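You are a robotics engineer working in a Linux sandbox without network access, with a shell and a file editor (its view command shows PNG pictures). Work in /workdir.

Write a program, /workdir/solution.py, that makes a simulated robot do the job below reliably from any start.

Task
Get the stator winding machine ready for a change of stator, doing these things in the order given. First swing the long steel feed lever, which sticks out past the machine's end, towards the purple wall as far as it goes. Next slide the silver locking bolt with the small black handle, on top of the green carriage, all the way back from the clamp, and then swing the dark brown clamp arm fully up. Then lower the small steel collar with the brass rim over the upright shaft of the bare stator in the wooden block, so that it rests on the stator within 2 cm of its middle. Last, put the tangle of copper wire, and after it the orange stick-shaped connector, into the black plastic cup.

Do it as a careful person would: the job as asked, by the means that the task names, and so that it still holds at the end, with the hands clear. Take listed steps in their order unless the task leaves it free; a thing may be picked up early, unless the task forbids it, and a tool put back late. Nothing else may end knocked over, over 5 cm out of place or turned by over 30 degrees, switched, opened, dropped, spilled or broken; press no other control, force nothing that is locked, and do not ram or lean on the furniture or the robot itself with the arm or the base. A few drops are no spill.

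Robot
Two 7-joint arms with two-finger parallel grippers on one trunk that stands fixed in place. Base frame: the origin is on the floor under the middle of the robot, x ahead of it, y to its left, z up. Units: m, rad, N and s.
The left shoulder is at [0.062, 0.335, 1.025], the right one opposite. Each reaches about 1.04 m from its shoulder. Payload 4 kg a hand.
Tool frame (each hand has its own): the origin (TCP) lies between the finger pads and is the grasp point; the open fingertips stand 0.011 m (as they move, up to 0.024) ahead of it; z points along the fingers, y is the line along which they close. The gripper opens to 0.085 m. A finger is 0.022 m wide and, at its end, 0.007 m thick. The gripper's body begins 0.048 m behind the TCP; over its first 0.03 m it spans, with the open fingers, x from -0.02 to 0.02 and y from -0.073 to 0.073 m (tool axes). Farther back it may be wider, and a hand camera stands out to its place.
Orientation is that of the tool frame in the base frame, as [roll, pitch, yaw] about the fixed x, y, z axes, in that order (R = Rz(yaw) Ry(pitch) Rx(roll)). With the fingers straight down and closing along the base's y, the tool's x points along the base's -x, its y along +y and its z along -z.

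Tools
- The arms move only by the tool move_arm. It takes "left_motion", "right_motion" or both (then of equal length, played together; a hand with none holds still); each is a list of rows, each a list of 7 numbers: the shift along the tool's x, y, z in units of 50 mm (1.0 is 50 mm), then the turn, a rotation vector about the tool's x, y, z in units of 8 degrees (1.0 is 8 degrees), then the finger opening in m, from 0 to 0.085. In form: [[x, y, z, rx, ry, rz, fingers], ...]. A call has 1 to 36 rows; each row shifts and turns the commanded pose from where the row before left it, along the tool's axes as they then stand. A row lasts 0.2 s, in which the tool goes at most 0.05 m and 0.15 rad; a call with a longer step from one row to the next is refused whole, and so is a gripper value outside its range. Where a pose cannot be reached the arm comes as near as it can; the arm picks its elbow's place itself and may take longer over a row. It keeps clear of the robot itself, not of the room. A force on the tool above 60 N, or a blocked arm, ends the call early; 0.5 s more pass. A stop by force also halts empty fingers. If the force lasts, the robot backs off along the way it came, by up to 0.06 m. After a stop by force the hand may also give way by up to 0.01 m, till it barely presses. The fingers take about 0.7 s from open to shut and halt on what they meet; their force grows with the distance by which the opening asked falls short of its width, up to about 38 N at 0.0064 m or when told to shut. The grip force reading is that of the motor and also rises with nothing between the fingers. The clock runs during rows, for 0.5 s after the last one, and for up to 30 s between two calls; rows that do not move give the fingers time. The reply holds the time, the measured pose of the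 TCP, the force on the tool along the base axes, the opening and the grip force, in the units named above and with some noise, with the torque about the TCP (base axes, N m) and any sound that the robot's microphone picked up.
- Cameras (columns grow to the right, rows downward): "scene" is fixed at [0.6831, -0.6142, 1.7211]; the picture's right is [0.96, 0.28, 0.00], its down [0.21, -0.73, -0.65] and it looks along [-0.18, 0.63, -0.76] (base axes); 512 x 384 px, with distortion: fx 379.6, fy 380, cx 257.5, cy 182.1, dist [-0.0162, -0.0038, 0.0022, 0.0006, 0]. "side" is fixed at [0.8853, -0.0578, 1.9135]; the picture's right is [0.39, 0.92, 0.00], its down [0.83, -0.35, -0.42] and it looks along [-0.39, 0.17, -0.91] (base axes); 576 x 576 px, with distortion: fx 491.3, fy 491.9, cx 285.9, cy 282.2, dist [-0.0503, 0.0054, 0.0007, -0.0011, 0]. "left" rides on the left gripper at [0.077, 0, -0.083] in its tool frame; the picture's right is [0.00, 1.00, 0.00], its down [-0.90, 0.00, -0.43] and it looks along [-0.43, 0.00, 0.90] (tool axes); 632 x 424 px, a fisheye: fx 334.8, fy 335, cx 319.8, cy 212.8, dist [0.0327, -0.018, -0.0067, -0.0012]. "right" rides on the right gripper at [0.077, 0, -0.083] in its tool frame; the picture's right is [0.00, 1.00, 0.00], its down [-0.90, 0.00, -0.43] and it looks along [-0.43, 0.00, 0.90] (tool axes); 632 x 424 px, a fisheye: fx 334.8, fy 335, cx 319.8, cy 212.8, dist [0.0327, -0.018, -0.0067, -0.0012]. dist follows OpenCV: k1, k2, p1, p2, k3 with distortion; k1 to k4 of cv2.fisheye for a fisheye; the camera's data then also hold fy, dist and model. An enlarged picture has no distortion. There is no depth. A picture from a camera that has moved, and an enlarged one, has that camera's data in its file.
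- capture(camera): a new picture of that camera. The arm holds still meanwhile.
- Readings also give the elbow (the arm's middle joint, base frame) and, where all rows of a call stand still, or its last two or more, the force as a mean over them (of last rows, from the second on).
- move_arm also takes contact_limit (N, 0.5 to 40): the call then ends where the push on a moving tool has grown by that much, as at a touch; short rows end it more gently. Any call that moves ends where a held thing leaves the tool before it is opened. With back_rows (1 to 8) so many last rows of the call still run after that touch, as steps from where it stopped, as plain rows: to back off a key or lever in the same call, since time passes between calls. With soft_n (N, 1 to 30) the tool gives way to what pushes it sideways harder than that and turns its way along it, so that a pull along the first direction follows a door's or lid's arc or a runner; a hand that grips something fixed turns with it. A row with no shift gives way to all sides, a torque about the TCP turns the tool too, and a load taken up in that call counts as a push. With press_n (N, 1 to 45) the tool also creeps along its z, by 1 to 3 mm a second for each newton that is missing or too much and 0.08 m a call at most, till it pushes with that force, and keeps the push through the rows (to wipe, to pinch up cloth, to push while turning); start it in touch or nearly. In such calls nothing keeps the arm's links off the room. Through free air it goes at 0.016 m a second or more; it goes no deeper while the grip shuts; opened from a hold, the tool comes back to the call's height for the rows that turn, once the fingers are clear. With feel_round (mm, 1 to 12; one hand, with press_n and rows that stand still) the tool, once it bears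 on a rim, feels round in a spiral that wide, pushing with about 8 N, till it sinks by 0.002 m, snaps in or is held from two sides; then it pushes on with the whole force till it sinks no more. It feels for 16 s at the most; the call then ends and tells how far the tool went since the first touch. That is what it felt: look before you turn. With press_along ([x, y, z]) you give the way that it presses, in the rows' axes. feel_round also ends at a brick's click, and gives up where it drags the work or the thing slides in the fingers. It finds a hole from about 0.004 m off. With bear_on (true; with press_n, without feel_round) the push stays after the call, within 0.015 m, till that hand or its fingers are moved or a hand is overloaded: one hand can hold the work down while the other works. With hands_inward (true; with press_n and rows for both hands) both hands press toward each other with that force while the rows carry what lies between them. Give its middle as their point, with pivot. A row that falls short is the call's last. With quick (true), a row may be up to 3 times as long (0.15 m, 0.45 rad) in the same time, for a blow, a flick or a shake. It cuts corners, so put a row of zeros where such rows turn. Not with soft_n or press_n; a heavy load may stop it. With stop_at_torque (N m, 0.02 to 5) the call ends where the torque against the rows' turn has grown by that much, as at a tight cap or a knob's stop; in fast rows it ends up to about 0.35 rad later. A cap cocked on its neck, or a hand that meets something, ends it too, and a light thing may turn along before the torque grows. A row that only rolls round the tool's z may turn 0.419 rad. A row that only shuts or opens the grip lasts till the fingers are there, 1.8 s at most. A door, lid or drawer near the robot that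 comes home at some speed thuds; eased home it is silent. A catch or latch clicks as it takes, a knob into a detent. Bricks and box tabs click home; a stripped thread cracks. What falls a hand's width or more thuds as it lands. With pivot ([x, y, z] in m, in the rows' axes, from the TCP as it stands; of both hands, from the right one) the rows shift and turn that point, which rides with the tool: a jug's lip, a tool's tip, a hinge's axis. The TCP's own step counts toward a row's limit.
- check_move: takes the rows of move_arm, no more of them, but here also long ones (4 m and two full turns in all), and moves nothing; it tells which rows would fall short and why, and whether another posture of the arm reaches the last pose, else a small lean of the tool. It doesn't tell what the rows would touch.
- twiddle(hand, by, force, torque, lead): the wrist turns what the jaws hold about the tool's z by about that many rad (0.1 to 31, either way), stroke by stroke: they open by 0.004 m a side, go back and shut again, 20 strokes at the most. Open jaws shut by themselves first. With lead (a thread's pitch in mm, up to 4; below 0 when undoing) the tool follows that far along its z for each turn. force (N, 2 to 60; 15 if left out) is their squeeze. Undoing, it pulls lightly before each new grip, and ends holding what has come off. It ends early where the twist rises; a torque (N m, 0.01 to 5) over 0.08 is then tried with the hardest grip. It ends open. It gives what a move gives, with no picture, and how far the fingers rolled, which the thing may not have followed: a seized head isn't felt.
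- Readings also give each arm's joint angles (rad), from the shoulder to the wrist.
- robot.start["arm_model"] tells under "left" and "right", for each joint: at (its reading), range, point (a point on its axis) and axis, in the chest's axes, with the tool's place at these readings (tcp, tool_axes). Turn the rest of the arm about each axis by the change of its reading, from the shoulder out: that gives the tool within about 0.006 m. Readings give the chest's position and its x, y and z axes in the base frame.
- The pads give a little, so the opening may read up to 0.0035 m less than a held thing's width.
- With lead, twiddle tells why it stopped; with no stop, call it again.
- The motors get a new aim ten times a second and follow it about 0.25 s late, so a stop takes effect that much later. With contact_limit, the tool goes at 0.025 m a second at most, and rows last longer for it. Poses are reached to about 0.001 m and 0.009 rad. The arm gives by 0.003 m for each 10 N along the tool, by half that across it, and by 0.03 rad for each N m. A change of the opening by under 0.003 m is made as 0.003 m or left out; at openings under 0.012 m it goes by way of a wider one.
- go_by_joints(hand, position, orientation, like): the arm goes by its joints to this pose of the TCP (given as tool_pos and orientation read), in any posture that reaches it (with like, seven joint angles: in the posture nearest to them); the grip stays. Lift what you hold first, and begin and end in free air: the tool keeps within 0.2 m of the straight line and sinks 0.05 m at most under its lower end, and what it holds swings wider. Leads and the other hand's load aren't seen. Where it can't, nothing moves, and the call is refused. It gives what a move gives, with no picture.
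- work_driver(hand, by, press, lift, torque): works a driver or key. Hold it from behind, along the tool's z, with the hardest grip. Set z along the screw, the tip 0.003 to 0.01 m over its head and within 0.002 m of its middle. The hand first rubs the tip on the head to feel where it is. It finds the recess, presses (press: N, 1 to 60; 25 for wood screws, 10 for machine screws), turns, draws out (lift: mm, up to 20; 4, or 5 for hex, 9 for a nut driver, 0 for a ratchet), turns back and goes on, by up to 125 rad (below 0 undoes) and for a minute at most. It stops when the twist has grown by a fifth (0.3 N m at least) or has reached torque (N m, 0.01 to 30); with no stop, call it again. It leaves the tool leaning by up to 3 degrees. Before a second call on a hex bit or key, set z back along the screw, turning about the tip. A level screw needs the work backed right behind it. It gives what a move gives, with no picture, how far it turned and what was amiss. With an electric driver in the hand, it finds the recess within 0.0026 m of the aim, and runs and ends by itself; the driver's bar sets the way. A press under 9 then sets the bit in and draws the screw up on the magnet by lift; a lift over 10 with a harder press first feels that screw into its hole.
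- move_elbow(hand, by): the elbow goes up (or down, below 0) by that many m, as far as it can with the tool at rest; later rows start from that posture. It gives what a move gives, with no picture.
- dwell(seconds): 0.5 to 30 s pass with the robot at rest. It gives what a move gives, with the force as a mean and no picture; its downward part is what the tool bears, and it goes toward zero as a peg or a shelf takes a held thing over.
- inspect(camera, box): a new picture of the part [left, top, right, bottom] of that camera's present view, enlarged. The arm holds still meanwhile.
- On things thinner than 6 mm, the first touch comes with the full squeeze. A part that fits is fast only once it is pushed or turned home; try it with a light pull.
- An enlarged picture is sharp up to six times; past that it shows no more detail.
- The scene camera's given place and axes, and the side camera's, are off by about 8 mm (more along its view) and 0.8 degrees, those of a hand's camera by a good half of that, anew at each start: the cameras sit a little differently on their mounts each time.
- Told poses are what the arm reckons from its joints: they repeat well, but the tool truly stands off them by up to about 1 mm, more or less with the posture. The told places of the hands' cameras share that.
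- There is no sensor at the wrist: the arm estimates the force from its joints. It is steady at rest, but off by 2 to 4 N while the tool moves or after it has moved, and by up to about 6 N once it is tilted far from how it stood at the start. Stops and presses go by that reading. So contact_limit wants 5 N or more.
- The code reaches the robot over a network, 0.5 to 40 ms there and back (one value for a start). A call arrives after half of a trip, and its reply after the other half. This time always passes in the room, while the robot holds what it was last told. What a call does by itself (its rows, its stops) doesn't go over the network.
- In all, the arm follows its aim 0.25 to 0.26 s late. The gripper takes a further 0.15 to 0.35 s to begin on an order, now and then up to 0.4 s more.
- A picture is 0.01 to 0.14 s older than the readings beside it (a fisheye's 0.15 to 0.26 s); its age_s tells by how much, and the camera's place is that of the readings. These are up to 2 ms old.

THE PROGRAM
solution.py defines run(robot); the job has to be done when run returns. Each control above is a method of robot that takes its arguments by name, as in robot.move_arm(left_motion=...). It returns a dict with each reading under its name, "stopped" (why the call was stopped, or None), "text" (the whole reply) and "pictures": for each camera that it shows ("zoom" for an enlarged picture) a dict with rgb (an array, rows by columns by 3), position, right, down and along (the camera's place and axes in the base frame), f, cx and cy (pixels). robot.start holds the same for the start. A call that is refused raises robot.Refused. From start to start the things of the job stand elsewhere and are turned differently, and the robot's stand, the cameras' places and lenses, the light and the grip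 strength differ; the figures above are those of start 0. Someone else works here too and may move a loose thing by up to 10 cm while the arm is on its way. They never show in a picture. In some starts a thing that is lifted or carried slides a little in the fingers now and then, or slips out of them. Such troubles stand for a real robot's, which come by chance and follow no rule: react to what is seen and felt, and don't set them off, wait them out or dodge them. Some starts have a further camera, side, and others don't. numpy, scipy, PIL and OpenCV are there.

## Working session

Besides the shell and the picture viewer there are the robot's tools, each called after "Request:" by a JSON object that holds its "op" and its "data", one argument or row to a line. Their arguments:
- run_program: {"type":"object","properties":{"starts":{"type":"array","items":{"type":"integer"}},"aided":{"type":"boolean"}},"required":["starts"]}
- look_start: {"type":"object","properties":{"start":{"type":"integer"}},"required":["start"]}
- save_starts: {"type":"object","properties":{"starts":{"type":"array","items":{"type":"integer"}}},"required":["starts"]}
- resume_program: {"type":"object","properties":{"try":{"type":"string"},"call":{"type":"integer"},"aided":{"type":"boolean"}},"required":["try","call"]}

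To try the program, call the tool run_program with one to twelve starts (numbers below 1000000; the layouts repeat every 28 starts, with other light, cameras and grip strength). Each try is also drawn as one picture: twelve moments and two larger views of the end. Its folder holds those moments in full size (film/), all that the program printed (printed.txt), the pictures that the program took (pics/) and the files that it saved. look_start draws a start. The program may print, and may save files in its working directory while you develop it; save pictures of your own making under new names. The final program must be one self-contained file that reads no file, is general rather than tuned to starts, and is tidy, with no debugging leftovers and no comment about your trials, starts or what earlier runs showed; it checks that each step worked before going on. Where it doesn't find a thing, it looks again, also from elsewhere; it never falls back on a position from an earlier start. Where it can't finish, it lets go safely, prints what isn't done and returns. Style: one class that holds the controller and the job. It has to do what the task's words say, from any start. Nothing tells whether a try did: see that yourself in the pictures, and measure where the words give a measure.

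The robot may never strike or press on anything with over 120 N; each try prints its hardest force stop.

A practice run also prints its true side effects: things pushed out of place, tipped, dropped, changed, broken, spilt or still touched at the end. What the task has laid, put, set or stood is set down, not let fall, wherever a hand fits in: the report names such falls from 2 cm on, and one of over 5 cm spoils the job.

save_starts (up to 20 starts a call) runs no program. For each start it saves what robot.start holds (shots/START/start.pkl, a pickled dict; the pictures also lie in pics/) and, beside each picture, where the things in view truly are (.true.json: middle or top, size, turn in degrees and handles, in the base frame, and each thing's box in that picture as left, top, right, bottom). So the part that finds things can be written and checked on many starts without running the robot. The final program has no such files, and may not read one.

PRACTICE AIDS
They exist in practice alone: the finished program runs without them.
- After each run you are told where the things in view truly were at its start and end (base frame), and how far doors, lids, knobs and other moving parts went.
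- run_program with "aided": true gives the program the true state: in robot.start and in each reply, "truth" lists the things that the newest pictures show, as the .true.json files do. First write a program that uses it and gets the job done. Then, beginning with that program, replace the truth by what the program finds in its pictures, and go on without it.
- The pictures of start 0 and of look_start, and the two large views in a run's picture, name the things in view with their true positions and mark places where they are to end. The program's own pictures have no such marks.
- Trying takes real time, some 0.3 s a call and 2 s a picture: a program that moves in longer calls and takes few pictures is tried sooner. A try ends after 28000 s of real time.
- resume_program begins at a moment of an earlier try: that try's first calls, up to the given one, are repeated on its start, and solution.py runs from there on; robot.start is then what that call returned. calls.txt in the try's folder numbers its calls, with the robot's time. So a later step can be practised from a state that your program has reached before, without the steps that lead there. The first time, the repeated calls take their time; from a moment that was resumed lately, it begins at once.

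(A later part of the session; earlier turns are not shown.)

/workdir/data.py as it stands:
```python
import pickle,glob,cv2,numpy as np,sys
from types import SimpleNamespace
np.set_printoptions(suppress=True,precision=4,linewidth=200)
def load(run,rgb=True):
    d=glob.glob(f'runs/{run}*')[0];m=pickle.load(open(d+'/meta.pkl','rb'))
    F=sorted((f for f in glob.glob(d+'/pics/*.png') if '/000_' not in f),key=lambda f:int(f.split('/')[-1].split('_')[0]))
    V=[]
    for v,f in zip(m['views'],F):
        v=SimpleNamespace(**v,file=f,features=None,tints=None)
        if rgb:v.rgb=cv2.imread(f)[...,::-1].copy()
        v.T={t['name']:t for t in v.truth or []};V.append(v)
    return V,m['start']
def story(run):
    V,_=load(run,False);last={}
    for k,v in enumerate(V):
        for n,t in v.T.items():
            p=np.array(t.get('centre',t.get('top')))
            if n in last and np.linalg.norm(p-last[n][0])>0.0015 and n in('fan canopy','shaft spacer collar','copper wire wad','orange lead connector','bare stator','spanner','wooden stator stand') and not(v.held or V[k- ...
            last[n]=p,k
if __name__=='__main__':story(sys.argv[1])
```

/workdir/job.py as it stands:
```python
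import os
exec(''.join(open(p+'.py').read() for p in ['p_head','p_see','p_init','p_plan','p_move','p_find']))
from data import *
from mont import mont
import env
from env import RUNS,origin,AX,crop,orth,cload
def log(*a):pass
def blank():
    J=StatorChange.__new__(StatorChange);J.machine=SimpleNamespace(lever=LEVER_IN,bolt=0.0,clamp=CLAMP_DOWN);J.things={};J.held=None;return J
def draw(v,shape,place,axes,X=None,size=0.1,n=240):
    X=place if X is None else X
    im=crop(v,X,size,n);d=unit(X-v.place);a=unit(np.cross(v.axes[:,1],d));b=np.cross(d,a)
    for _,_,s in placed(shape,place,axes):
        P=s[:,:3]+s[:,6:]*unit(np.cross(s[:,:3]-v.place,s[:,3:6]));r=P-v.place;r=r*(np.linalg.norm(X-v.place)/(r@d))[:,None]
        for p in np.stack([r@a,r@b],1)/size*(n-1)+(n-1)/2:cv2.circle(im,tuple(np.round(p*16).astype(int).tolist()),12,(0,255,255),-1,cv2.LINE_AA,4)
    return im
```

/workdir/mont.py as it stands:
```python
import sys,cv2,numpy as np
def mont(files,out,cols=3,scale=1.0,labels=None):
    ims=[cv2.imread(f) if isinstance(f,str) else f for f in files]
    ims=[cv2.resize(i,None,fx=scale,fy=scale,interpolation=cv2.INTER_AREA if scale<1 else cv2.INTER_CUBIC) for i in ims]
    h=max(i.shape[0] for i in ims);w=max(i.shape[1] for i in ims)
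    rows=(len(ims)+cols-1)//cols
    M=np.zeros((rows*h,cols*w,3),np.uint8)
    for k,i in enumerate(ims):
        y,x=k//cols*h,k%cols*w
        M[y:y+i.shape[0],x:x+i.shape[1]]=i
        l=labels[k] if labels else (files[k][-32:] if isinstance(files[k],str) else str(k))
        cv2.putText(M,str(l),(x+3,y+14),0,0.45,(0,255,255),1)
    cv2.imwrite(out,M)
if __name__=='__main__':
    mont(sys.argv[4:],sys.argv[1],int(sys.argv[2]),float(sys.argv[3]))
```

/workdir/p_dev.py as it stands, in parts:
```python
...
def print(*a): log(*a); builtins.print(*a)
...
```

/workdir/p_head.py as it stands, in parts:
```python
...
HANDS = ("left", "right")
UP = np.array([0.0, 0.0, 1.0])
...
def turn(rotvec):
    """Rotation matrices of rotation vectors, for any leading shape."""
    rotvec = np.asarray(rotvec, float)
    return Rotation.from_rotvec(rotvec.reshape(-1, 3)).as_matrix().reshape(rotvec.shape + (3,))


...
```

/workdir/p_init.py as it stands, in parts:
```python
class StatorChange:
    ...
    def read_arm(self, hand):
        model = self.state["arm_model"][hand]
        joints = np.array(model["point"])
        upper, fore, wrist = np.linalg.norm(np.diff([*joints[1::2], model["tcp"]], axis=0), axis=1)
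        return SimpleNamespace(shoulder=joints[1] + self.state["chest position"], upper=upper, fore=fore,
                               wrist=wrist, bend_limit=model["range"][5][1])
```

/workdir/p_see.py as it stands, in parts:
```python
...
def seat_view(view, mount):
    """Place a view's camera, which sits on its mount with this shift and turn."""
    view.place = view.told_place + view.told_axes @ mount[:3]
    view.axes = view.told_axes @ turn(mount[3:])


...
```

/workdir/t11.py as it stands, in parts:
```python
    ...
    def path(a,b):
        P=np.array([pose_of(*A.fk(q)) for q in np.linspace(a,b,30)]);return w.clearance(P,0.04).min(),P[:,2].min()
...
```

```bash
cd /workdir; python3 summ.py 027 | cut -c1-900; tail -5 runs/027_start25/log.txt | cut -c1-300; cat runs/027_start25/printed.txt | tail; tail -3 runs/027_start25/calls.txt | cut -c1-300; grep cpu runs/02[67]*/log.txt
```

```text
027_start12 M.44 L.59 sta.43 cup.68 col.61 con.77 wir.64 L.58 B.48 M.38 B.63 C.32 |coll ~.45 ~.41 ok r.64 r.12 r.13 taps3 r.27 |wirl ~.48 ~.43 ok ~.60 wir-NO REACH[157] wir-NO wir-NO REACH[168] REACH[169] wir-NO wir-NO REACH[170] REACH[180] wir.47 |conl REACH[181] REACH[183] no |conl REACH[184] REACH[186] no |conl REACH[187] ~.69 no |conl REACH[193] ~.76 ~.64 ok ~.58 REACH[214] REACH[215] ~.40 ~.04 ~.03 ~.01 ~.01 ~.01 ~.01 ~.01 ~.43 ~.03 ~.02 ~.01 ~.01 ~.01 ~.01 ~.01 ~.47 ~.03 ~.02 ~.01 ~.01 ~.01 ~.01 ~.01 ~.55 ~.04 ~.02 ~.01 ~.01 ~.01 ~.01 ~.01 con.55 REACH[219] REACH[220]
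027_start17 M.48 L.59 sta.47 cup.64 col.65 con.85 wir.73 L.45 B.46 M.35 B.56 C.27 |coll ~.77 ~.68 ok r.62 r.23 r.20 taps4 r.32 |wirl ~.56 ~.52 ok ~.71 wir.50 |conr ~.49 ~.02 GONE no REACH[174] con-NO con-NO REACH[184] con.47 |cono <<Stopped: no hand can get at the connector. Not done: put the connector in the cup.>>
027_start18 M.33 M.47 L.62 sta.46 cup.56 col.56 con.89 wir.77 L.55 B.49 M.31 B.55 C.24 C.26 C.24 |coll ~.61 ~.59 ok r.59 r.26 r.24 taps0 r.28 |wirl ~.57 DRAG no |wirl ~.52 ~.50 ok ~.66 wir-NO REACH[199] wir.50 |conr ~.70 ~.65 ok ~.64 con.52
027_start19 M.44 L.59 sta.42 cup.65 col.71 con.79 wir.79 L.55 B.53 M.34 B.59 C.29 |coll ~.57 ~.45 ok r.44 r.09 r.10 taps9 r.33 |wirl ~.52 ~.48 ok ~.42 wir.51 |conl ~.68 ~.60 ok ~.44 con.63
027_start20 M.41 L.53 sta.48 cup.44 col.70 con.77 wir.74 L.55 B.46 M.30 B.46 C.31 |coll ~.61 ~.49 ok r.44 r.26 r.36 taps60FAIL NOTseat_collar BACK col.69 |coll ~.61 ~.43 ok r.48 r.10 r.13 taps60FAIL NOTseat_collar BACK col.67 |coll ~.57 ~.50 ok r.48 r.16 r.25 taps51 r.27 |wirl ~.46 ~.46 ok ~.42 wir.53 |conl ~.74 ~.66 ok ~.50 con.58
027_start21 M.51 L.64 sta.47 cup.64 col.66 con.85 wir.71 L.56 B.49 M.37 B.61 C.27 |coll ~.67 ~.55 ok r.62 r.22 r.21 taps2 r.29 |wirl ~.56 ~.47 ok ~.63 wir.49 |conr ~.70 ~.64 ok ~.59 con.51
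027_start22 M.50 L.67 sta.48 cup.65 col.66 con.91 wir.70 L.50 B.47 M.37 B.60 C.28 |coll ~.68 ~.02 GONE no col.70 |coll ~.72 no |coll ~.71 ~.71 no |coll ~.74 ~.72 no |coll ~.72 ~.71 no |coll ~.71 ~.71 no |coll ~.73 ~.72 no |coll ~.74 ~.72 no |coll ~.74 ~.68 no |coll ~.74 ~.73 no |coll ~.73 ~.71 no |coll ~.73 ~.72 no |coll ~.73 ~.71 no |coll ~.74 ~.71 no <<Stopped: the collar doesn't go onto the shaft. Not done: lower the collar onto the stator; put the w>>
027_start23 M.49 L.65 sta.48 cup.59 col.67 con.87 wir.68 L.52 B.48 M.35 B.57 C.38 |coll ~.57 ~.52 ok r.63 r.22 r.17 taps4 r.28 |wirl ~.54 DRAG no |wirl ~.58 ~.51 ok ~.68 wir-NO wir.54 |conr ~.80 ~.72 ok ~.82 con.76
027_start24 M.40 L.60 sta.46 cup.45 col.70 con.86 wir.68 L.60 B.48 M.27 B.53 C.41 |coll ~.63 ~.57 ok r.46 r.10 r.08 taps60FAIL NOTseat_collar BACK col.73 |coll REACH[305] no |coll REACH[307] no |coll ~.73 ~.61 ok r.43 r.25 r.31 taps60FAIL NOTseat_collar BACK REACH[513] REACH[517] col.71 |coll ~.72 ~.64 ok r.45 r.21 r.32 taps60FAIL NOTseat_collar BACK REACH[735] col.71 |coll ~.72 ~.64 ok r.44 r.24 r.31 taps60FAIL NOTseat_collar BACK REACH[944] col.72 |coll ~.69 ~.57 ![961]left LOST no col.72 |coll ~.58 ~.39 ok r.45 r.24 r.29 taps16 r.45 |wirl ~.55 ~.48 ok ~.43 ~.43 wir.53 |conl ~.70 ~.62 ok ~.50 con.60
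027_start25 M.34 M.02
027_start26 M.42 L.60 sta.49 cup.62 col.75 con.85 wir.63 L.56 B.43 M.34 B.43 C.30 |coll ~.71 ~.73 ok r.63 r.32 r.30 taps2 r.44 |wirl ~.49 ~.41 ok ~.64 wir.53 |conr ~.87 ~.80 ok ~.62 con.61
027_start27 M.48 L.61 sta.46 cup.58 col.67 con.92 wir.65 L.62 B.46 M.35 B.57 C.34 |coll ~.76 ~.67 ok r.63 r.25 r.23 taps2 r.37 |wirl ~.53 ~.43 ok ~.60 wir.54 |conl ~.80 ~.80 ok ~.75 con.66
  [57] t132 r n8 [0.6076, -0.3994, 1.1753] F[-1.4, 1.4, 0.8] o0.0852 g0.1 q[-0.8, 0.5, -0.3, 1.2, -0.8, 1.5, 0.8]   
  [59] snap 17 right ['look', 'survey', 'run']
  [60] t138 r n18 [0.5759, -0.3086, 1.2384] F[-1.1, 1.5, 1.1] o0.0852 g0.1 q[-0.7, 0.4, -0.6, 1.1, -0.4, 1.5, 2.1]   
  [62] snap 18 right ['look', 'survey', 'run']
* fit_machine  0.0299   (array([ 0.8052, -0.1662,  0.85  ]), np.float64(56.9))
60 138.3 s move_arm
61 139.3 s dwell
62 139.3 s capture
runs/026_start10/log.txt:cpu 44.412552307
runs/026_start11/log.txt:cpu 51.870777227
runs/026_start13/log.txt:cpu 45.371792022
runs/026_start14/log.txt:cpu 87.091207438
runs/026_start15/log.txt:cpu 40.307308068000005
runs/026_start16/log.txt:cpu 228.033216917
runs/026_start5/log.txt:cpu 47.315062333
runs/026_start6/log.txt:cpu 46.01945316
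runs/027_start12/log.txt:cpu 46.110063912
runs/027_start17/log.txt:cpu 37.847630899
runs/027_start18/log.txt:cpu 72.89018427100001
runs/027_start19/log.txt:cpu 33.797203929
runs/027_start20/log.txt:cpu 50.866901815
runs/027_start21/log.txt:cpu 30.775633900000003
runs/027_start22/log.txt:cpu 75.464469714
runs/027_start23/log.txt:cpu 35.369636058
runs/027_start24/log.txt:cpu 72.261455022
runs/027_start26/log.txt:cpu 30.329691711000002
runs/027_start27/log.txt:cpu 31.23157941
```

```bash
cd /workdir; grep -n -A60 "GONE\|confirm collar False" runs/027_start22/log.txt | grep -v "snap\|fit_thing\|watch" | sed -n 8,50p | cut -c1-220; cat > t28.py <<'E'
from job import *
V,S=load('027_start22')
idx=[k for k,v in enumerate(V) if v.tag[0].startswith('watch')]
ims=[V[k].rgb[...,::-1] for k in (idx[2]-2,idx[3],idx[4],idx[6])]
mont(ims,'v/a.png',2,1)
E
python3 t28.py
```

```text
108-* find collar True <[0.7186 0.0712 0.865 ] h0 q0.70> TRUE [0.719, 0.07, 0.865] yaw-38.0 tilt0 err[-0.4  1.2  0. ] 
109-* plan_take collar <left [0.716, 0.078, 0.881, 0.328, -0.902, -1.222] o0.036 gap1.5 m2.0 pullNone>   
110-  [108] t239 l n3 [0.6006, 0.0933, 1.0608] F[0.5, 1.6, -0.2] o0.036 g0.1 q[1.0, 0.5, 0.6, 1.3, 0.2, 1.1, -1.9]   
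111-  [109] t246 l n29 [0.7045, 0.1078, 0.9608] F[-0.1, 2.1, 0.8] o0.036 g0.0 q[-0.5, 1.0, -0.9, 1.4, -0.3, 0.6, 1.4]   
114-* confirm collar True  TRUE [0.719, 0.07, 0.865] yaw-38.0 tilt0 err[0.2 0.1 0. ] 
115-  [112] t247 l n1 [0.7053, 0.109, 0.9605] F[0.5, 1.5, 0.5] o0.036 g0.0 q[-0.5, 1.0, -0.9, 1.4, -0.3, 0.6, 1.4]   
117-* take collar False   
118-* plan_take collar <left [0.717, 0.077, 0.881, 0.328, -0.902, -1.222] o0.036 gap0.2 m0.8 pullNone>   
119-  [113] t251 l n3 [0.7052, 0.1089, 0.9605] F[0.5, 1.5, 0.7] o0.036 g0.1 q[-0.5, 1.0, -0.9, 1.4, -0.3, 0.6, 1.4]   
120-  [114] t252 l n4 [0.7062, 0.107, 0.9608] F[0.6, 0.6, 1.1] o0.036 g0.1 q[-0.5, 1.0, -0.9, 1.4, -0.3, 0.6, 1.4]   
123-* confirm collar True  TRUE [0.719, 0.07, 0.865] yaw-38.0 tilt0 err[0.2 0.3 0. ] 
125-  [117] t255 l n3 [0.7061, 0.1071, 0.9609] F[0.7, 0.7, 0.9] o0.036 g0.1 q[-0.5, 1.0, -0.9, 1.4, -0.3, 0.6, 1.4]   
126-  [118] t257 l n2 [0.7112, 0.0885, 0.9105] F[0.1, 1.8, -0.6] o0.036 g0.0 q[-0.4, 1.1, -0.9, 1.4, -0.3, 0.5, 1.5]   
129-* confirm collar True  TRUE [0.719, 0.07, 0.865] yaw-38.0 tilt0 err[0.2 0.1 0. ] 
131-  [121] t261 l n2 [0.7164, 0.0793, 0.885] F[0.4, 3.2, 2.2] o0.036 g0.2 q[-0.4, 1.1, -0.9, 1.4, -0.3, 0.5, 1.5] stopped in row 2 (left hand): the force on the tool changed by as much as w  
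132-  [122] t262 l n3 [0.7164, 0.0794, 0.8851] F[0.2, 3.2, 1.8] o0.036 g0.7 q[-0.4, 1.1, -0.9, 1.4, -0.3, 0.5, 1.5]   
133-  [123] t263 l n4 [0.7057, 0.1072, 0.9612] F[2.1, 2.2, 0.1] o0.036 g0.0 q[-0.5, 1.0, -0.9, 1.4, -0.3, 0.6, 1.4]   
134-* take collar False   
135-* plan_take collar <left [0.717, 0.077, 0.881, 0.328, -0.902, -1.222] o0.036 gap0.2 m-7.2 pullNone>   
136-  [124] t267 l n3 [0.7055, 0.1071, 0.9609] F[2.0, 2.4, 0.2] o0.036 g0.0 q[-0.5, 1.0, -0.9, 1.4, -0.3, 0.6, 1.4]   
137-  [125] t267 l n1 [0.7054, 0.1072, 0.9605] F[2.3, 2.3, 0.4] o0.036 g0.1 q[-0.5, 1.0, -0.9, 1.4, -0.3, 0.6, 1.4]   
140-* confirm collar True  TRUE [0.719, 0.07, 0.865] yaw-38.0 tilt0 err[0.2 0.1 0. ] 
142-  [128] t270 l n3 [0.7053, 0.1074, 0.9602] F[2.3, 2.1, 0.4] o0.036 g0.0 q[-0.5, 1.0, -0.9, 1.4, -0.3, 0.6, 1.4]   
143-  [129] t272 l n2 [0.7118, 0.0882, 0.911] F[0.5, 1.7, 0.8] o0.036 g0.1 q[-0.4, 1.1, -0.9, 1.4, -0.3, 0.6, 1.5]   
146-* confirm collar True  TRUE [0.719, 0.07, 0.865] yaw-38.0 tilt0 err[0.4 0.3 0. ] 
148-  [132] t276 l n2 [0.7168, 0.0798, 0.8843] F[1.1, 2.2, 1.1] o0.036 g0.1 q[-0.4, 1.1, -0.9, 1.4, -0.3, 0.5, 1.5] stopped in row 2 (left hand): the force on the tool changed by as much as w  
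149-  [133] t277 l n3 [0.7169, 0.0798, 0.8843] F[-0.2, 3.9, 0.5] o0.0364 g0.7 q[-0.4, 1.1, -0.9, 1.4, -0.3, 0.5, 1.5]   
150-  [134] t278 l n4 [0.7051, 0.1078, 0.9606] F[2.2, 1.2, 0.3] o0.036 g0.2 q[-0.5, 1.0, -0.9, 1.4, -0.3, 0.6, 1.4]   
151-* take collar False   
152-* plan_take collar <left [0.717, 0.077, 0.881, 0.328, -0.902, -1.222] o0.036 gap0.2 m-15.2 pullNone>   
153-  [135] t283 l n3 [0.7058, 0.1072, 0.9608] F[2.0, 1.6, 0.0] o0.036 g0.2 q[-0.5, 1.0, -0.9, 1.4, -0.3, 0.6, 1.4]   
154-  [136] t284 l n1 [0.7063, 0.1063, 0.9607] F[1.9, 1.2, -0.4] o0.036 g0.1 q[-0.5, 1.0, -0.9, 1.4, -0.3, 0.6, 1.4]   
```

View /workdir/v/a.png

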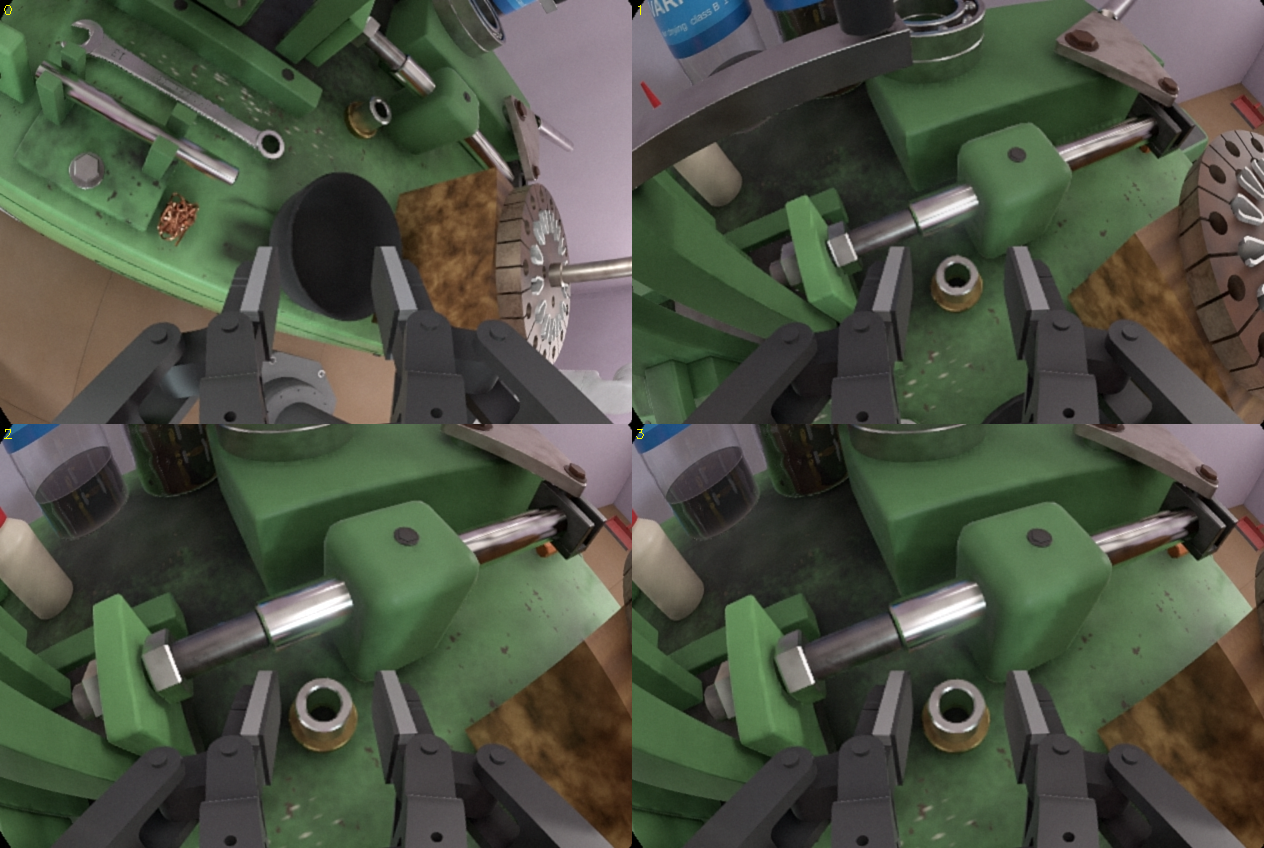

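```bash
cd /workdir; for s in 20 24 19 21; do echo == $s; grep "plan_take collar\|fit_rings\|sight_shaft\|thread_collar\|find stator" runs/027_start$s/log.txt | cut -c1-170 | head -24; grep -B3 "thread_collar  True" runs/027_start$s/log.txt | cut -c1-130; done; cat > t28.py <<'E'
from job import *
ims=[];L=[]
for s in (20,24,19,21):
    V,S=load('027_start%d'%s)
    m=pickle.load(open('runs/027_start%d/meta.pkl'%s,'rb'))
    for v in [v for v in V if v.tag[0].startswith('sight')][:2]:
        seat_view(v,m['mount'][v.hand])
        ims.append(cv2.resize(v.rgb[190:400,190:450,::-1],None,fx=1.3,fy=1.3,interpolation=cv2.INTER_CUBIC));L.append(s)
mont(ims,'v/a.png',4,1,L)
E
python3 t28.py
```

```text
== 20
* find stator True <[0.5416 0.0321 0.85  ] h45 q0.48> TRUE [0.542, 0.033, 0.9] yaw45.0 tilt0 err[ -0.4  -0.9 -50. ] 
* plan_take collar <left [0.673, 0.087, 0.884, -0.0, -0.175, -1.571] o0.036 gap7.0 m7.6 pullNone>   
  [101] snap 20 left ['sight_shaft', 'seat_collar', 'fit_collar']
  [104] snap 21 left ['sight_shaft', 'seat_collar', 'fit_collar']
* fit_rings  [0.5424 0.0328 1.0579] 0.4425   
* fit_rings  [0.5169 0.0461 1.0919] 0.2691   
* fit_rings  [0.5699 0.0163 1.0935] 0.3621   
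* sight_shaft  [ 0.5383  0.035   1.0877  0.1574 -0.0874 -0.5267]   
* thread_collar  False   
* plan_take collar <left [0.671, 0.089, 0.888, 0.061, -0.344, -1.396] o0.036 gap7.0 m7.1 pullNone>   
  [318] snap 28 left ['sight_shaft', 'seat_collar', 'fit_collar']
  [321] snap 29 left ['sight_shaft', 'seat_collar', 'fit_collar']
* fit_rings  [0.5424 0.0321 1.06  ] 0.4817   
* fit_rings  [0.5214 0.045  1.0945] 0.1009   
* fit_rings  [0.5697 0.0176 1.0952] 0.1366   
* sight_shaft  [ 0.5346  0.0343  1.0922  0.3023 -0.1704 -0.5177]   
* thread_collar  False   
* plan_take collar <left [0.671, 0.089, 0.888, 0.061, -0.344, -1.396] o0.036 gap7.0 m7.1 pullNone>   
  [535] snap 36 left ['sight_shaft', 'seat_collar', 'fit_collar']
  [538] snap 37 left ['sight_shaft', 'seat_collar', 'fit_collar']
* fit_rings  [0.5414 0.0328 1.0553] 0.4805   
* fit_rings  [0.517  0.0458 1.0899] 0.1699   
* fit_rings  [0.5694 0.0171 1.0905] 0.2583   
* sight_shaft  [ 0.5352  0.0358  1.0928  0.2956 -0.168  -0.5179]   
  [694] t902 l n2 [0.538, 0.0352, 1.0972] F[1.0, 1.3, -2.2] o0.0248 g43.7 q[0.3, 0.4, -0.3, 1.3, 0.2, 1.1, -0.2]   
  [695] t904 l n7 [0.5371, 0.0354, 1.0775] F[2.5, -1.1, -1.5] o0.0248 g43.8 q[0.3, 0.4, -0.3, 1.4, 0.2, 1.1, -0.2]   
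* holding  True   
* thread_collar  True   
== 24
* find stator True <[0.5359 0.0291 0.85  ] h44 q0.46> TRUE [0.536, 0.027, 0.9] yaw45.0 tilt0 err[ -0.1   2.1 -50. ] 
* plan_take collar <left [0.682, 0.093, 0.884, 0.175, -0.302, -1.047] o0.036 gap7.0 m8.9 pullNone>   
  [101] snap 20 left ['sight_shaft', 'seat_collar', 'fit_collar']
  [104] snap 21 left ['sight_shaft', 'seat_collar', 'fit_collar']
* fit_rings  [0.5364 0.0258 1.059 ] 0.4658   
* fit_rings  [0.5145 0.0422 1.0939] 0.1057   
* fit_rings  [0.5663 0.0174 1.0947] 0.0890   
* sight_shaft  [ 0.5284  0.0277  1.0896  0.2956 -0.1759 -0.5323]   
* thread_collar  False   
* plan_take collar <left [0.682, 0.09, 0.884, 0.175, -0.302, -1.047] o0.036 gap6.6 m8.5 pullNone>   
* plan_take collar <left [0.683, 0.09, 0.884, 0.09, -0.246, -1.222] o0.036 gap7.0 m8.3 pullNone>   
* plan_take collar <left [0.682, 0.087, 0.884, 0.172, -0.03, -0.175] o0.036 gap7.0 m8.0 pullNone>   
  [322] snap 28 left ['sight_shaft', 'seat_collar', 'fit_collar']
  [325] snap 29 left ['sight_shaft', 'seat_collar', 'fit_collar']
* fit_rings  [0.5366 0.0261 1.0572] 0.4375   
* fit_rings  [0.5141 0.0422 1.0931] 0.2564   
* fit_rings  [0.5641 0.0128 1.093 ] 0.3103   
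* sight_shaft  [ 0.5317  0.029   1.0873  0.1464 -0.0884 -0.5223]   
* thread_collar  False   
* plan_take collar <left [0.683, 0.087, 0.884, 0.172, -0.03, -0.175] o0.036 gap7.0 m8.0 pullNone>   
  [535] snap 34 left ['sight_shaft', 'seat_collar', 'fit_collar']
  [538] snap 35 left ['sight_shaft', 'seat_collar', 'fit_collar']
* fit_rings  [0.5366 0.0263 1.0576] 0.4539   
* fit_rings  [0.5119 0.0439 1.0931] 0.2149   
  [1044] t1304 l n2 [0.5342, 0.0273, 1.0917] F[0.6, -1.6, 1.5] o0.0249 g37.4 q[0.2, 0.5, -0.7, 1.2, 0.4, 1.3, -0.3]   
  [1045] t1306 l n7 [0.5344, 0.0272, 1.0726] F[-1.9, -1.7, 2.2] o0.0249 g38.0 q[0.2, 0.5, -0.7, 1.3, 0.4, 1.2, -0.3]   
* holding  True   
* thread_collar  True   
== 19
* find stator True <[0.4633 0.0281 0.85  ] h45 q0.42> TRUE [0.465, 0.026, 0.9] yaw45.0 tilt0 err[ -1.7   2.1 -50. ] 
* plan_take collar <left [0.615, 0.125, 0.884, 0.151, -0.087, -0.524] o0.036 gap7.0 m8.0 pullNone>   
  [101] snap 20 left ['sight_shaft', 'seat_collar', 'fit_collar']
  [104] snap 21 left ['sight_shaft', 'seat_collar', 'fit_collar']
* fit_rings  [0.4642 0.0271 1.0508] 0.4480   
* fit_rings  [0.4414 0.0471 1.0858] 0.0996   
* fit_rings  [0.4871 0.0091 1.0858] 0.1084   
* sight_shaft  [ 0.4625  0.0281  1.0876  0.1369 -0.1137 -0.7019]   
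* thread_collar  True   
* fit_rings  [0.4637 0.0257 0.994 ] 0.3359   
  [134] t270 l n2 [0.4622, 0.0286, 1.0912] F[0.5, -0.6, 0.1] o0.0232 g37.7 q[0.5, 0.3, -0.1, 1.3, 0.0, 1.3, 0.0]   
  [135] t272 l n7 [0.4623, 0.0282, 1.0714] F[0.2, -0.4, 2.1] o0.0232 g37.9 q[0.5, 0.3, -0.1, 1.4, 0.0, 1.2, 0.0]   
* holding  True   
* thread_collar  True   
== 21
* find stator True <[ 0.4931 -0.0157  0.85  ] h45 q0.47> TRUE [0.493, -0.016, 0.9] yaw45.0 tilt0 err[  0.1   0.3 -50. ] 
* plan_take collar <left [0.638, 0.082, 0.892, 0.492, -0.179, -0.349] o0.036 gap5.8 m5.7 pullNone>   
  [101] snap 20 left ['sight_shaft', 'seat_collar', 'fit_collar']
  [104] snap 21 left ['sight_shaft', 'seat_collar', 'fit_collar']
* fit_rings  [ 0.4931 -0.0167  1.0518] 0.6262   
* fit_rings  [ 0.4634 -0.0057  1.0865] 0.2211   
* fit_rings  [ 0.5205 -0.025   1.086 ] 0.2186   
* sight_shaft  [ 0.4872 -0.0142  1.0966  0.4986 -0.1855 -0.35  ]   
* thread_collar  True   
* fit_rings  [ 0.4926 -0.0147  0.994 ] 0.2912   
  [113] t237 l n2 [0.4867, -0.0141, 1.1011] F[1.0, -0.1, -2.5] o0.0232 g22.7 q[0.9, 0.2, 0.1, 1.6, 0.2, 0.9, -0.5]   
  [114] t239 l n7 [0.4867, -0.0143, 1.0806] F[-0.1, 0.3, -0.3] o0.0232 g23.1 q[0.9, 0.2, 0.1, 1.6, 0.3, 0.8, -0.6]   
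* holding  True   
* thread_collar  True   
```

View /workdir/v/a.png

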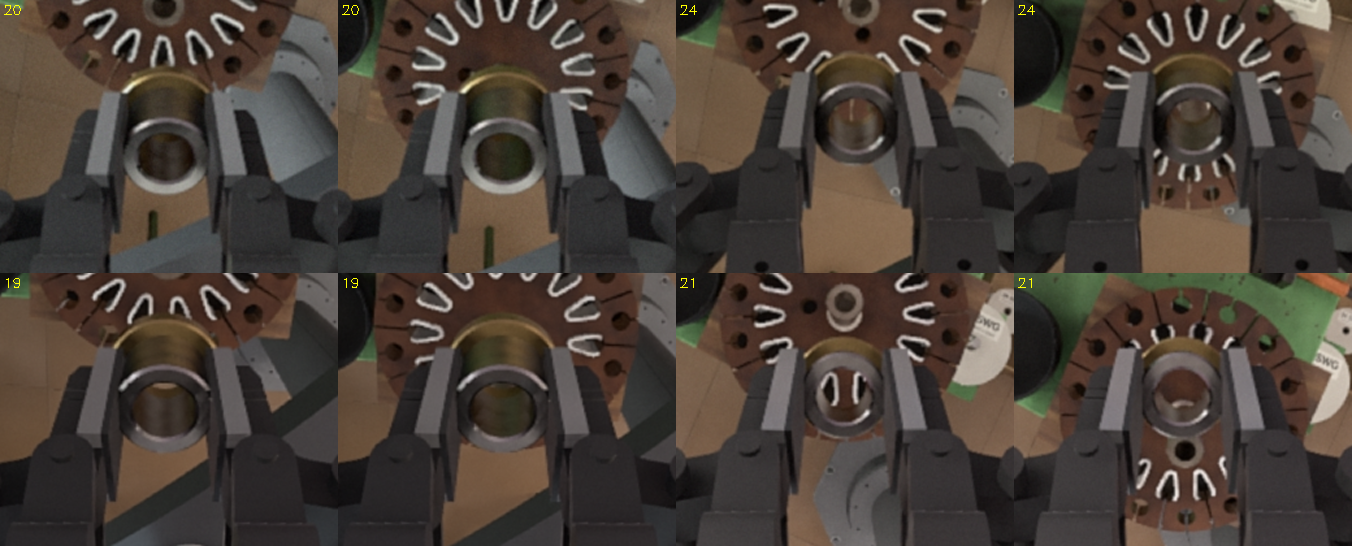

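```bash
cd /workdir; cat >> job.py <<'E'
import re,functools
NEW=sorted(d[5:] for d in glob.glob('runs/0*') if d[5:8]>='025' and os.path.exists(d+'/meta.pkl'))
KEY={'stator':'wooden stator stand','cup':'fan canopy','collar':'shaft spacer collar','wire':'copper wire wad','connector':'orange lead connector'}
@functools.lru_cache(2)
def mload(r):
    V,S=load(r+'/');m=pickle.load(open(f'runs/{r}/meta.pkl','rb'));J=blank();J.machine=SimpleNamespace(**m['machine']);J.state=S;J.mount=m['mount']
    J.arms={h:J.read_arm(h) for h in HANDS}
    for v in V:seat_view(v,m['mount'][v.hand])
    return V,J
E
sed -i "s#d=glob.glob(f'runs/{run}\*')\[0\];#d=(glob.glob(f'runs/{run}') or glob.glob(f'runs/{run}*'))[0];#" data.py
cat > t29.py <<'E'
from job import *
for r in NEW:
    V,J=mload(r);L=open(f'runs/{r}/log.txt').read().split('\n')
    W=[(k,v) for k,v in enumerate(V) if v.tag[0].startswith('sight')]
    ss=[i for i,l in enumerate(L) if l.startswith('* sight_shaft')]
    for (k,v),(k2,v2),i in zip(W[::2],W[1::2],ss):
        num=lambda l:np.array([float(x) for x in re.search(r'\[([^\]]*)\]',l[l.index(' ['):] if l[0]=='*' else l[l.index('] t')+2:]).group(1).replace(',',' ').split()])
        onto=num(L[i]);top=num(L[i-3]);c1=num(L[i-2]);c2=num(L[i-1])
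        j=next(j for j in range(i,len(L)) if L[j].startswith('* thread'))
        ok='True' in L[j];A=turn(onto[5]*UP)
        t=v.T['shaft spacer collar'];st=np.array(v.T['bare stator']['centre'][:2]+[1.054]);g=V[k-1].T['shaft spacer collar']
        f=lambda x:np.round(x@A*1000,1)
        first=next(num(L[q]) for q in range(i,j) if 'force on the tool' in L[q] or q==j-2)
        print(r[:3],r[9:],'tilt%2.0f'%np.degrees(np.linalg.norm(onto[3:5])),'ctilt',t['tilt'],'top',f(top-st),'c',f(c1-t['centre']),f(c2-v2.T['shaft spacer collar']['centre']),'hit',f(num(L[j-2])-onto[:3])[:2] if ok else None,'z%.1f'%((first[2]-onto[2])*1000))
E
python3 t29.py
```

```text
025 10 tilt30 ctilt 0 top [ 1.7 -0.2 -3. ] c [ 1.3  1.1 -0.4] [ 2.1 -0.4 -0.2] hit [0.3 0.2] z2.9
025 9 tilt30 ctilt 0 top [ 0.9  1.7 -1. ] c [ 1.1  1.5 -0.6] [0.6 1.2 0. ] hit [0.7 0.4] z-15.3
026 10 tilt30 ctilt 0 top [ 1.6 -0.4 -2.9] c [ 1.3  0.2 -2.7] [ 0.7  0.2 -2.7] hit [0.3 0.3] z-0.2
026 11 tilt30 ctilt 1 top [ 2.5 -2.5 -5.4] c [ 2.7 -1.4 -5.1] [ 2.8 -2.9 -5.5] hit [0.1 0.6] z0.2
026 13 tilt25 ctilt 0 top [-3.   1.4  3. ] c [-2.6  2.2  2.5] [-2.2  2.9  2.7] hit [0.2 0.2] z0.0
026 14 tilt35 ctilt 0 top [-1.2 -0.   5. ] c [-1.  -0.7  4.7] [-1.7 -0.9  4.7] hit [-1.  -0.8] z-0.8
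026 15 tilt30 ctilt 2 top [ 2.  -0.  -4.6] c [ 2.1 -0.1 -2.9] [2.4 0.2 0.2] hit [0.1 0.2] z5.2
026 16 tilt30 ctilt 0 top [-0.2  0.7  1.4] c [ 0.9 -0.4  6.3] [ 0.6 -0.5  6. ] hit [ 0.7 -0.6] z4.6
026 5 tilt30 ctilt 0 top [ 1.1  1.4 -1.6] c [ 1.   1.4 -1.2] [ 1.6  1.9 -1.3] hit [-0.7  0.9] z0.3
026 6 tilt30 ctilt 0 top [-0.2 -1.   3.9] c [-0.7 -0.8  3.9] [-0.3 -1.   4.5] hit [0.2 0.6] z-0.6
027 12 tilt30 ctilt 1 top [-1.1 -1.8  1.9] c [-1.6 -2.3  2.2] [-1.8 -1.6  1.6] hit [-0.3 -0.6] z0.3
027 17 tilt30 ctilt 0 top [-0.8 -0.3  0.1] c [-0.5  0.4  0.2] [-0.9  1.1  0.2] hit [0.4 0.7] z-0.1
027 18 tilt30 ctilt 1 top [-0.3 -1.5  2.9] c [-0.1 -1.4  3.1] [-0.5 -1.3  3.2] hit [ 0.1 -0.1] z-16.0
027 19 tilt10 ctilt 0 top [-1.3  0.3 -3.2] c [-1.2  0.5 -3.2] [-0.6  0.9 -3.2] hit [-0.2 -0.1] z-0.9
027 20 tilt10 ctilt 0 top [0.4 0.  3.9] c [ 3.5 -0.2  3.9] [4.2 0.5 4.5] hit None z0.0
027 20 tilt20 ctilt 0 top [ 0.8 -0.6  6. ] c [6.1 2.3 6.5] [2.5 1.  6.2] hit None z0.1
027 20 tilt19 ctilt 0 top [-0.9  0.4  1.3] c [1.8 0.8 0.9] [2.  1.3 1.5] hit [1.8 0.6] z-0.1
027 21 tilt30 ctilt 0 top [ 0.3 -0.6 -2.2] c [-0.3 -0.9 -2.5] [ 0.5  0.2 -2. ] hit [-0.4 -0.3] z0.0
027 23 tilt30 ctilt 0 top [ 1.   0.5 -1.4] c [-0.1  1.2 -1.9] [ 0.6  0.7 -1.6] hit [-0.4  0.5] z-0.1
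027 24 tilt20 ctilt 0 top [ 1.  -0.8  5. ] c [ 4.4 -0.6  4.9] [3.9 3.9 4.7] hit None z-0.4
027 24 tilt10 ctilt 0 top [ 1.  -0.5  3.2] c [ 5.  -0.4  3.1] [ 3.8 -0.4  3. ] hit None z0.3
027 24 tilt10 ctilt 0 top [ 0.9 -0.3  3.6] c [ 4.1 -1.3  4.1] [ 4.7 -0.8  4. ] hit None z0.1
027 24 tilt10 ctilt 0 top [ 0.6 -0.7  3.7] c [ 5.  -0.5  3.8] [ 4.5 -1.1  4.5] hit None z0.2
027 24 tilt15 ctilt 0 top [ 0.  -1.  -2.9] c [ 1.2 -1.3 -2.9] [ 0.7 -0.3 -3.1] hit [1.5 0.3] z0.2
027 26 tilt35 ctilt 0 top [ 0.5  0.3 -0.7] c [ 0.7  1.1 -0.3] [-0.2 -1.1 -0.4] hit [ 0.7 -0.2] z0.1
027 27 tilt30 ctilt 0 top [-0.2 -0.7 -2.5] c [-0.4  0.7 -2.1] [-0.6  0.2 -2.4] hit [0.2 0.3] z-0.1
```

```bash
cd /workdir; grep "^  \[1[4-9][0-9]\] t" runs/027_start12/log.txt | sed 's/ F\[[^]]*\]//; s/ g[0-9.]* / /' | cut -c1-125 | head -32; echo; grep "^  \[\(29[6-9]\|30[0-9]\)\] t" runs/027_start24/log.txt | sed 's/ F\[[^]]*\]//; s/ g[0-9.]* / /' | cut -c1-125; python3 -c "
from job import *
V,J=mload('027_start12');m=J.state['arm_model']['left'];print(np.array(m['range']).T);print(np.array(m['axis']).round(2),m['at'],J.arms)"; cat kin.py | head -50
```

```text
  [141] t280 l n3 [0.592, 0.1917, 0.885] o0.022 q[0.5, 0.6, 0.3, 1.6, -0.1, 0.8, -0.5]   
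  [143] t282 l n3 [0.5922, 0.1915, 0.8854] o0.0316 q[0.5, 0.6, 0.3, 1.6, -0.1, 0.8, -0.5]   
  [144] t283 l n3 [0.5925, 0.191, 0.9553] o0.0316 q[0.5, 0.5, 0.3, 1.4, -0.1, 1.0, -0.5]   
  [145] t286 l n12 [0.5699, 0.1706, 1.0097] o0.0316 q[0.8, 0.5, 0.6, 1.4, -0.2, 1.2, -1.6]   
  [148] t292 l n23 [0.5331, 0.2537, 0.9346] o0.0316 q[-0.5, 0.4, -0.4, 2.1, -1.1, 0.5, 1.9]   
  [151] t299 l n12 [0.595, 0.3381, 0.9211] o0.0316 q[-0.7, 1.1, -0.4, 1.2, -0.6, 1.5, 2.2]   
  [154] t303 l n15 [0.5211, 0.2348, 0.9946] o0.0316 q[-0.0, 0.2, -0.1, 2.0, -0.4, 0.5, 0.8]   
  [157] t308 l n13 [0.4906, 0.2501, 0.9408] o0.0316 q[-0.9, 0.5, -1.0, 2.5, -2.8, 0.5, 3.1]   ['left hand out of reach, appro
  [158] t313 l n20 [0.5757, 0.1655, 1.0155] o0.0316 q[0.1, 0.6, -0.5, 1.2, -2.7, -1.4, 0.8]   
  [161] t322 l n14 [0.486, 0.4909, 1.205] o0.0316 q[-1.0, 0.4, -1.1, 1.0, -2.7, -1.7, 2.8]   
  [162] t328 r n23 [0.4755, 0.2254, 0.9573] o0.0504 q[1.1, 1.0, -0.4, 0.9, 1.2, 1.5, -1.9]   
  [165] t331 r n11 [0.4432, 0.2278, 0.8843] o0.0504 q[1.4, 1.3, -0.2, 1.0, 1.5, 1.7, -1.4]   
  [168] t333 r n22 [0.443, 0.2281, 0.893] o0.0504 q[1.4, 1.3, -0.2, 1.0, 1.5, 1.7, -1.4]   ['right hand out of reach, approac
  [169] t334 r n32 [0.443, 0.2281, 0.8931] o0.0504 q[1.4, 1.3, -0.2, 1.0, 1.5, 1.7, -1.4]   ['right hand out of reach, approa
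  [170] t338 r n28 [0.443, 0.2281, 0.8931] o0.0504 q[1.4, 1.3, -0.2, 1.0, 1.5, 1.7, -1.4]   ['right hand out of reach, approa
  [171] t343 l n16 [0.6215, 0.1377, 1.089] o0.0316 q[0.2, 0.8, -0.6, 0.7, -2.5, -1.8, 0.7]   
  [174] t348 l n19 [0.6196, 0.1786, 1.0246] o0.0316 q[-0.3, 0.8, -1.1, 1.1, -2.5, -1.4, 2.4]   
  [177] t352 l n12 [0.5598, 0.2489, 0.966] o0.0316 q[-1.1, 1.1, -1.6, 2.1, -1.8, -0.5, 2.9]   
  [180] t355 l n12 [0.566, 0.253, 0.966] o0.0316 q[-1.0, 1.6, -2.1, 2.0, -1.6, -1.2, 3.1]   ['left hand out of reach, approac
  [181] t358 r n28 [0.4431, 0.2281, 0.8931] o0.0504 q[1.4, 1.3, -0.2, 1.0, 1.5, 1.7, -1.4]   ['right hand out of reach, appro
  [182] t359 l n3 [0.566, 0.2531, 0.966] o0.0276 q[-1.0, 1.6, -2.1, 2.0, -1.6, -1.2, 3.1]   
  [183] t364 l n29 [0.5229, -0.0981, 1.0703] o0.0276 q[0.8, 1.0, -0.9, 0.7, -1.7, -2.0, 1.3]   ['left hand out of reach, appr
  [184] t366 r n28 [0.443, 0.2281, 0.895] o0.0504 q[1.4, 1.3, -0.2, 1.0, 1.5, 1.7, -1.4]   ['right hand out of reach, approac
  [185] t367 l n3 [0.5229, -0.0981, 1.0703] o0.0276 q[0.8, 1.0, -0.9, 0.7, -1.7, -2.0, 1.3]   
  [186] t368 l n4 [0.5229, -0.0981, 1.0703] o0.0276 q[0.8, 1.0, -0.9, 0.7, -1.7, -2.0, 1.3]   ['left hand out of reach, appro
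  [187] t370 r n28 [0.443, 0.2281, 0.8948] o0.0504 q[1.4, 1.3, -0.2, 1.0, 1.5, 1.7, -1.4]   ['right hand out of reach, approa
  [188] t371 l n3 [0.5229, -0.0981, 1.0703] o0.0276 q[0.8, 1.0, -0.9, 0.7, -1.7, -2.0, 1.3]   
  [189] t372 l n4 [0.5029, -0.1192, 0.9582] o0.0276 q[0.8, 1.0, -0.8, 0.9, -1.9, -1.7, 1.1]   
  [192] t374 l n1 [0.5027, -0.1202, 0.9567] o0.0276 q[0.8, 1.0, -0.8, 0.9, -1.9, -1.7, 1.1]   
  [193] t376 r n28 [0.443, 0.2281, 0.8948] o0.0504 q[1.4, 1.3, -0.2, 1.0, 1.5, 1.7, -1.4]   ['right hand out of reach, approa
  [194] t377 l n3 [0.5028, -0.12, 0.9568] o0.0276 q[0.8, 1.0, -0.8, 0.9, -1.9, -1.7, 1.1]   
  [195] t379 l n4 [0.5221, -0.1145, 0.9585] o0.0276 q[0.7, 1.1, -0.9, 0.7, -2.0, -1.7, 1.2]   

  [298] t444 l n15 [0.5147, 0.2267, 0.9088] o0.0363 q[-1.2, 1.9, -1.4, 2.5, -0.1, -0.8, 1.1]   
  [301] t450 l n22 [0.6611, 0.0628, 1.0161] o0.0363 q[0.2, 1.1, -1.3, 0.6, -1.9, -1.8, 0.8]   
  [304] t457 l n3 [0.6611, 0.0628, 1.0163] o0.0363 q[0.2, 1.1, -1.3, 0.6, -1.9, -1.8, 0.8]   
  [305] t463 l n31 [0.6797, 0.0891, 1.0183] o0.0363 q[-0.1, 1.3, -2.1, 0.9, -1.5, -1.8, 3.1]   ['left hand out of reach, appr
  [306] t468 l n3 [0.6798, 0.0893, 1.0187] o0.0363 q[-0.1, 1.3, -2.1, 0.9, -1.5, -1.8, 3.1]   
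  [307] t469 l n5 [0.6801, 0.0909, 1.0175] o0.0363 q[-0.1, 1.3, -2.1, 0.9, -1.5, -1.8, 3.1]   ['left hand out of reach, appro
  [308] t474 l n3 [0.6801, 0.0908, 1.0176] o0.0363 q[-0.1, 1.3, -2.1, 0.9, -1.5, -1.8, 3.1]   
  [309] t476 l n7 [0.6819, 0.0866, 0.9637] o0.0363 q[0.0, 1.3, -1.8, 0.9, -1.5, -1.8, 2.4]   
[[-3.0543 -2.1991 -3.0543  0.0349 -3.0543 -2.042  -3.0543]
 [ 3.0543  2.1991  3.0543  2.5307  3.0543  2.042   3.0543]]
[[ 0.    0.   -1.  ]
 [ 0.36  0.93  0.  ]
 [ 0.01 -0.    1.  ]
 [ 0.49  0.87 -0.  ]
 [ 0.86 -0.49  0.13]
 [ 0.49  0.87 -0.  ]
 [-0.    0.   -1.  ]] [0.36669, 0.00942, -0.14957, 1.4303, 0.00105, 1.70309, 2.62881] {'left': namespace(shoulder=array([0.0621, 0.3349, 1.0248]), upper=np.float64(0.4208111809351078), fore=np.float64(0.31434759423288106), wrist=np.float64(0.30950027463638863), bend_limit=2.04204), 'right': namespace(shoulder=array([ 0.0634, -0.3344,  1.0248]), upper=np.float64(0.42074778668461227), fore=np.float64(0.3144219617011509), wrist=np.float64(0.30950001615508843), bend_limit=2.04204)}
import numpy as np,pickle
from scipy.spatial.transform import Rotation as Rot
class Arm:
    def __init__(s,start,h):
        m=start['arm_model'][h]
        s.at=np.array(m['at']);s.lim=np.array(m['range']);s.pt=np.array(m['point'])+np.array(start['chest position']);s.ax=np.array(m['axis']);s.ax/=np.linalg.norm(s.ax,axis=1)[:,None]
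        s.tcp=np.array(m['tcp'])+np.array(start['chest position']);s.R=np.array(m['tool_axes']).T
    def fk(s,q,full=False):
        R=np.eye(3);t=np.zeros(3);P=[];A=[]
        for i in range(7):
            P.append(R@s.pt[i]+t);A.append(R@s.ax[i])
            a=s.ax[i];K=np.array([[0,-a[2],a[1]],[a[2],0,-a[0]],[-a[1],a[0],0]]);d=q[i]-s.at[i]
            Ri=np.eye(3)+np.sin(d)*K+(1-np.cos(d))*K@K
            t=t+R@(s.pt[i]-Ri@s.pt[i]);R=R@Ri
        p=R@s.tcp+t
        if full:return p,R@s.R,np.array(P),np.array(A)
        return p,R@s.R
    def ik(s,p,R,q0,margin=0.03,it=80):
        q=np.array(q0,float)
        for _ in range(it):
            pp,RR,P,A=s.fk(q,True)
            e=np.r_[p-pp,0.3*Rot.from_matrix(R@RR.T).as_rotvec()]
            if np.linalg.norm(e)<2e-4:break
            J=np.vstack([np.cross(A,pp-P).T,0.3*A.T])
            free=np.ones(7,bool)
            for k in range(3):
                Jf=J*free
                dq=Jf.T@np.linalg.solve(Jf@Jf.T+1e-4*np.eye(6),e)
                bad=((q>=s.lim[:,1]-margin-1e-6)&(dq>0))|((q<=s.lim[:,0]+margin+1e-6)&(dq<0))
                if not bad.any():break
                free&=~bad
            dq*=min(1,0.25/max(abs(dq).max(),1e-9))
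            q=np.clip(q+dq,s.lim[:,0]+margin,s.lim[:,1]-margin)
        return q,np.linalg.norm(e)
```

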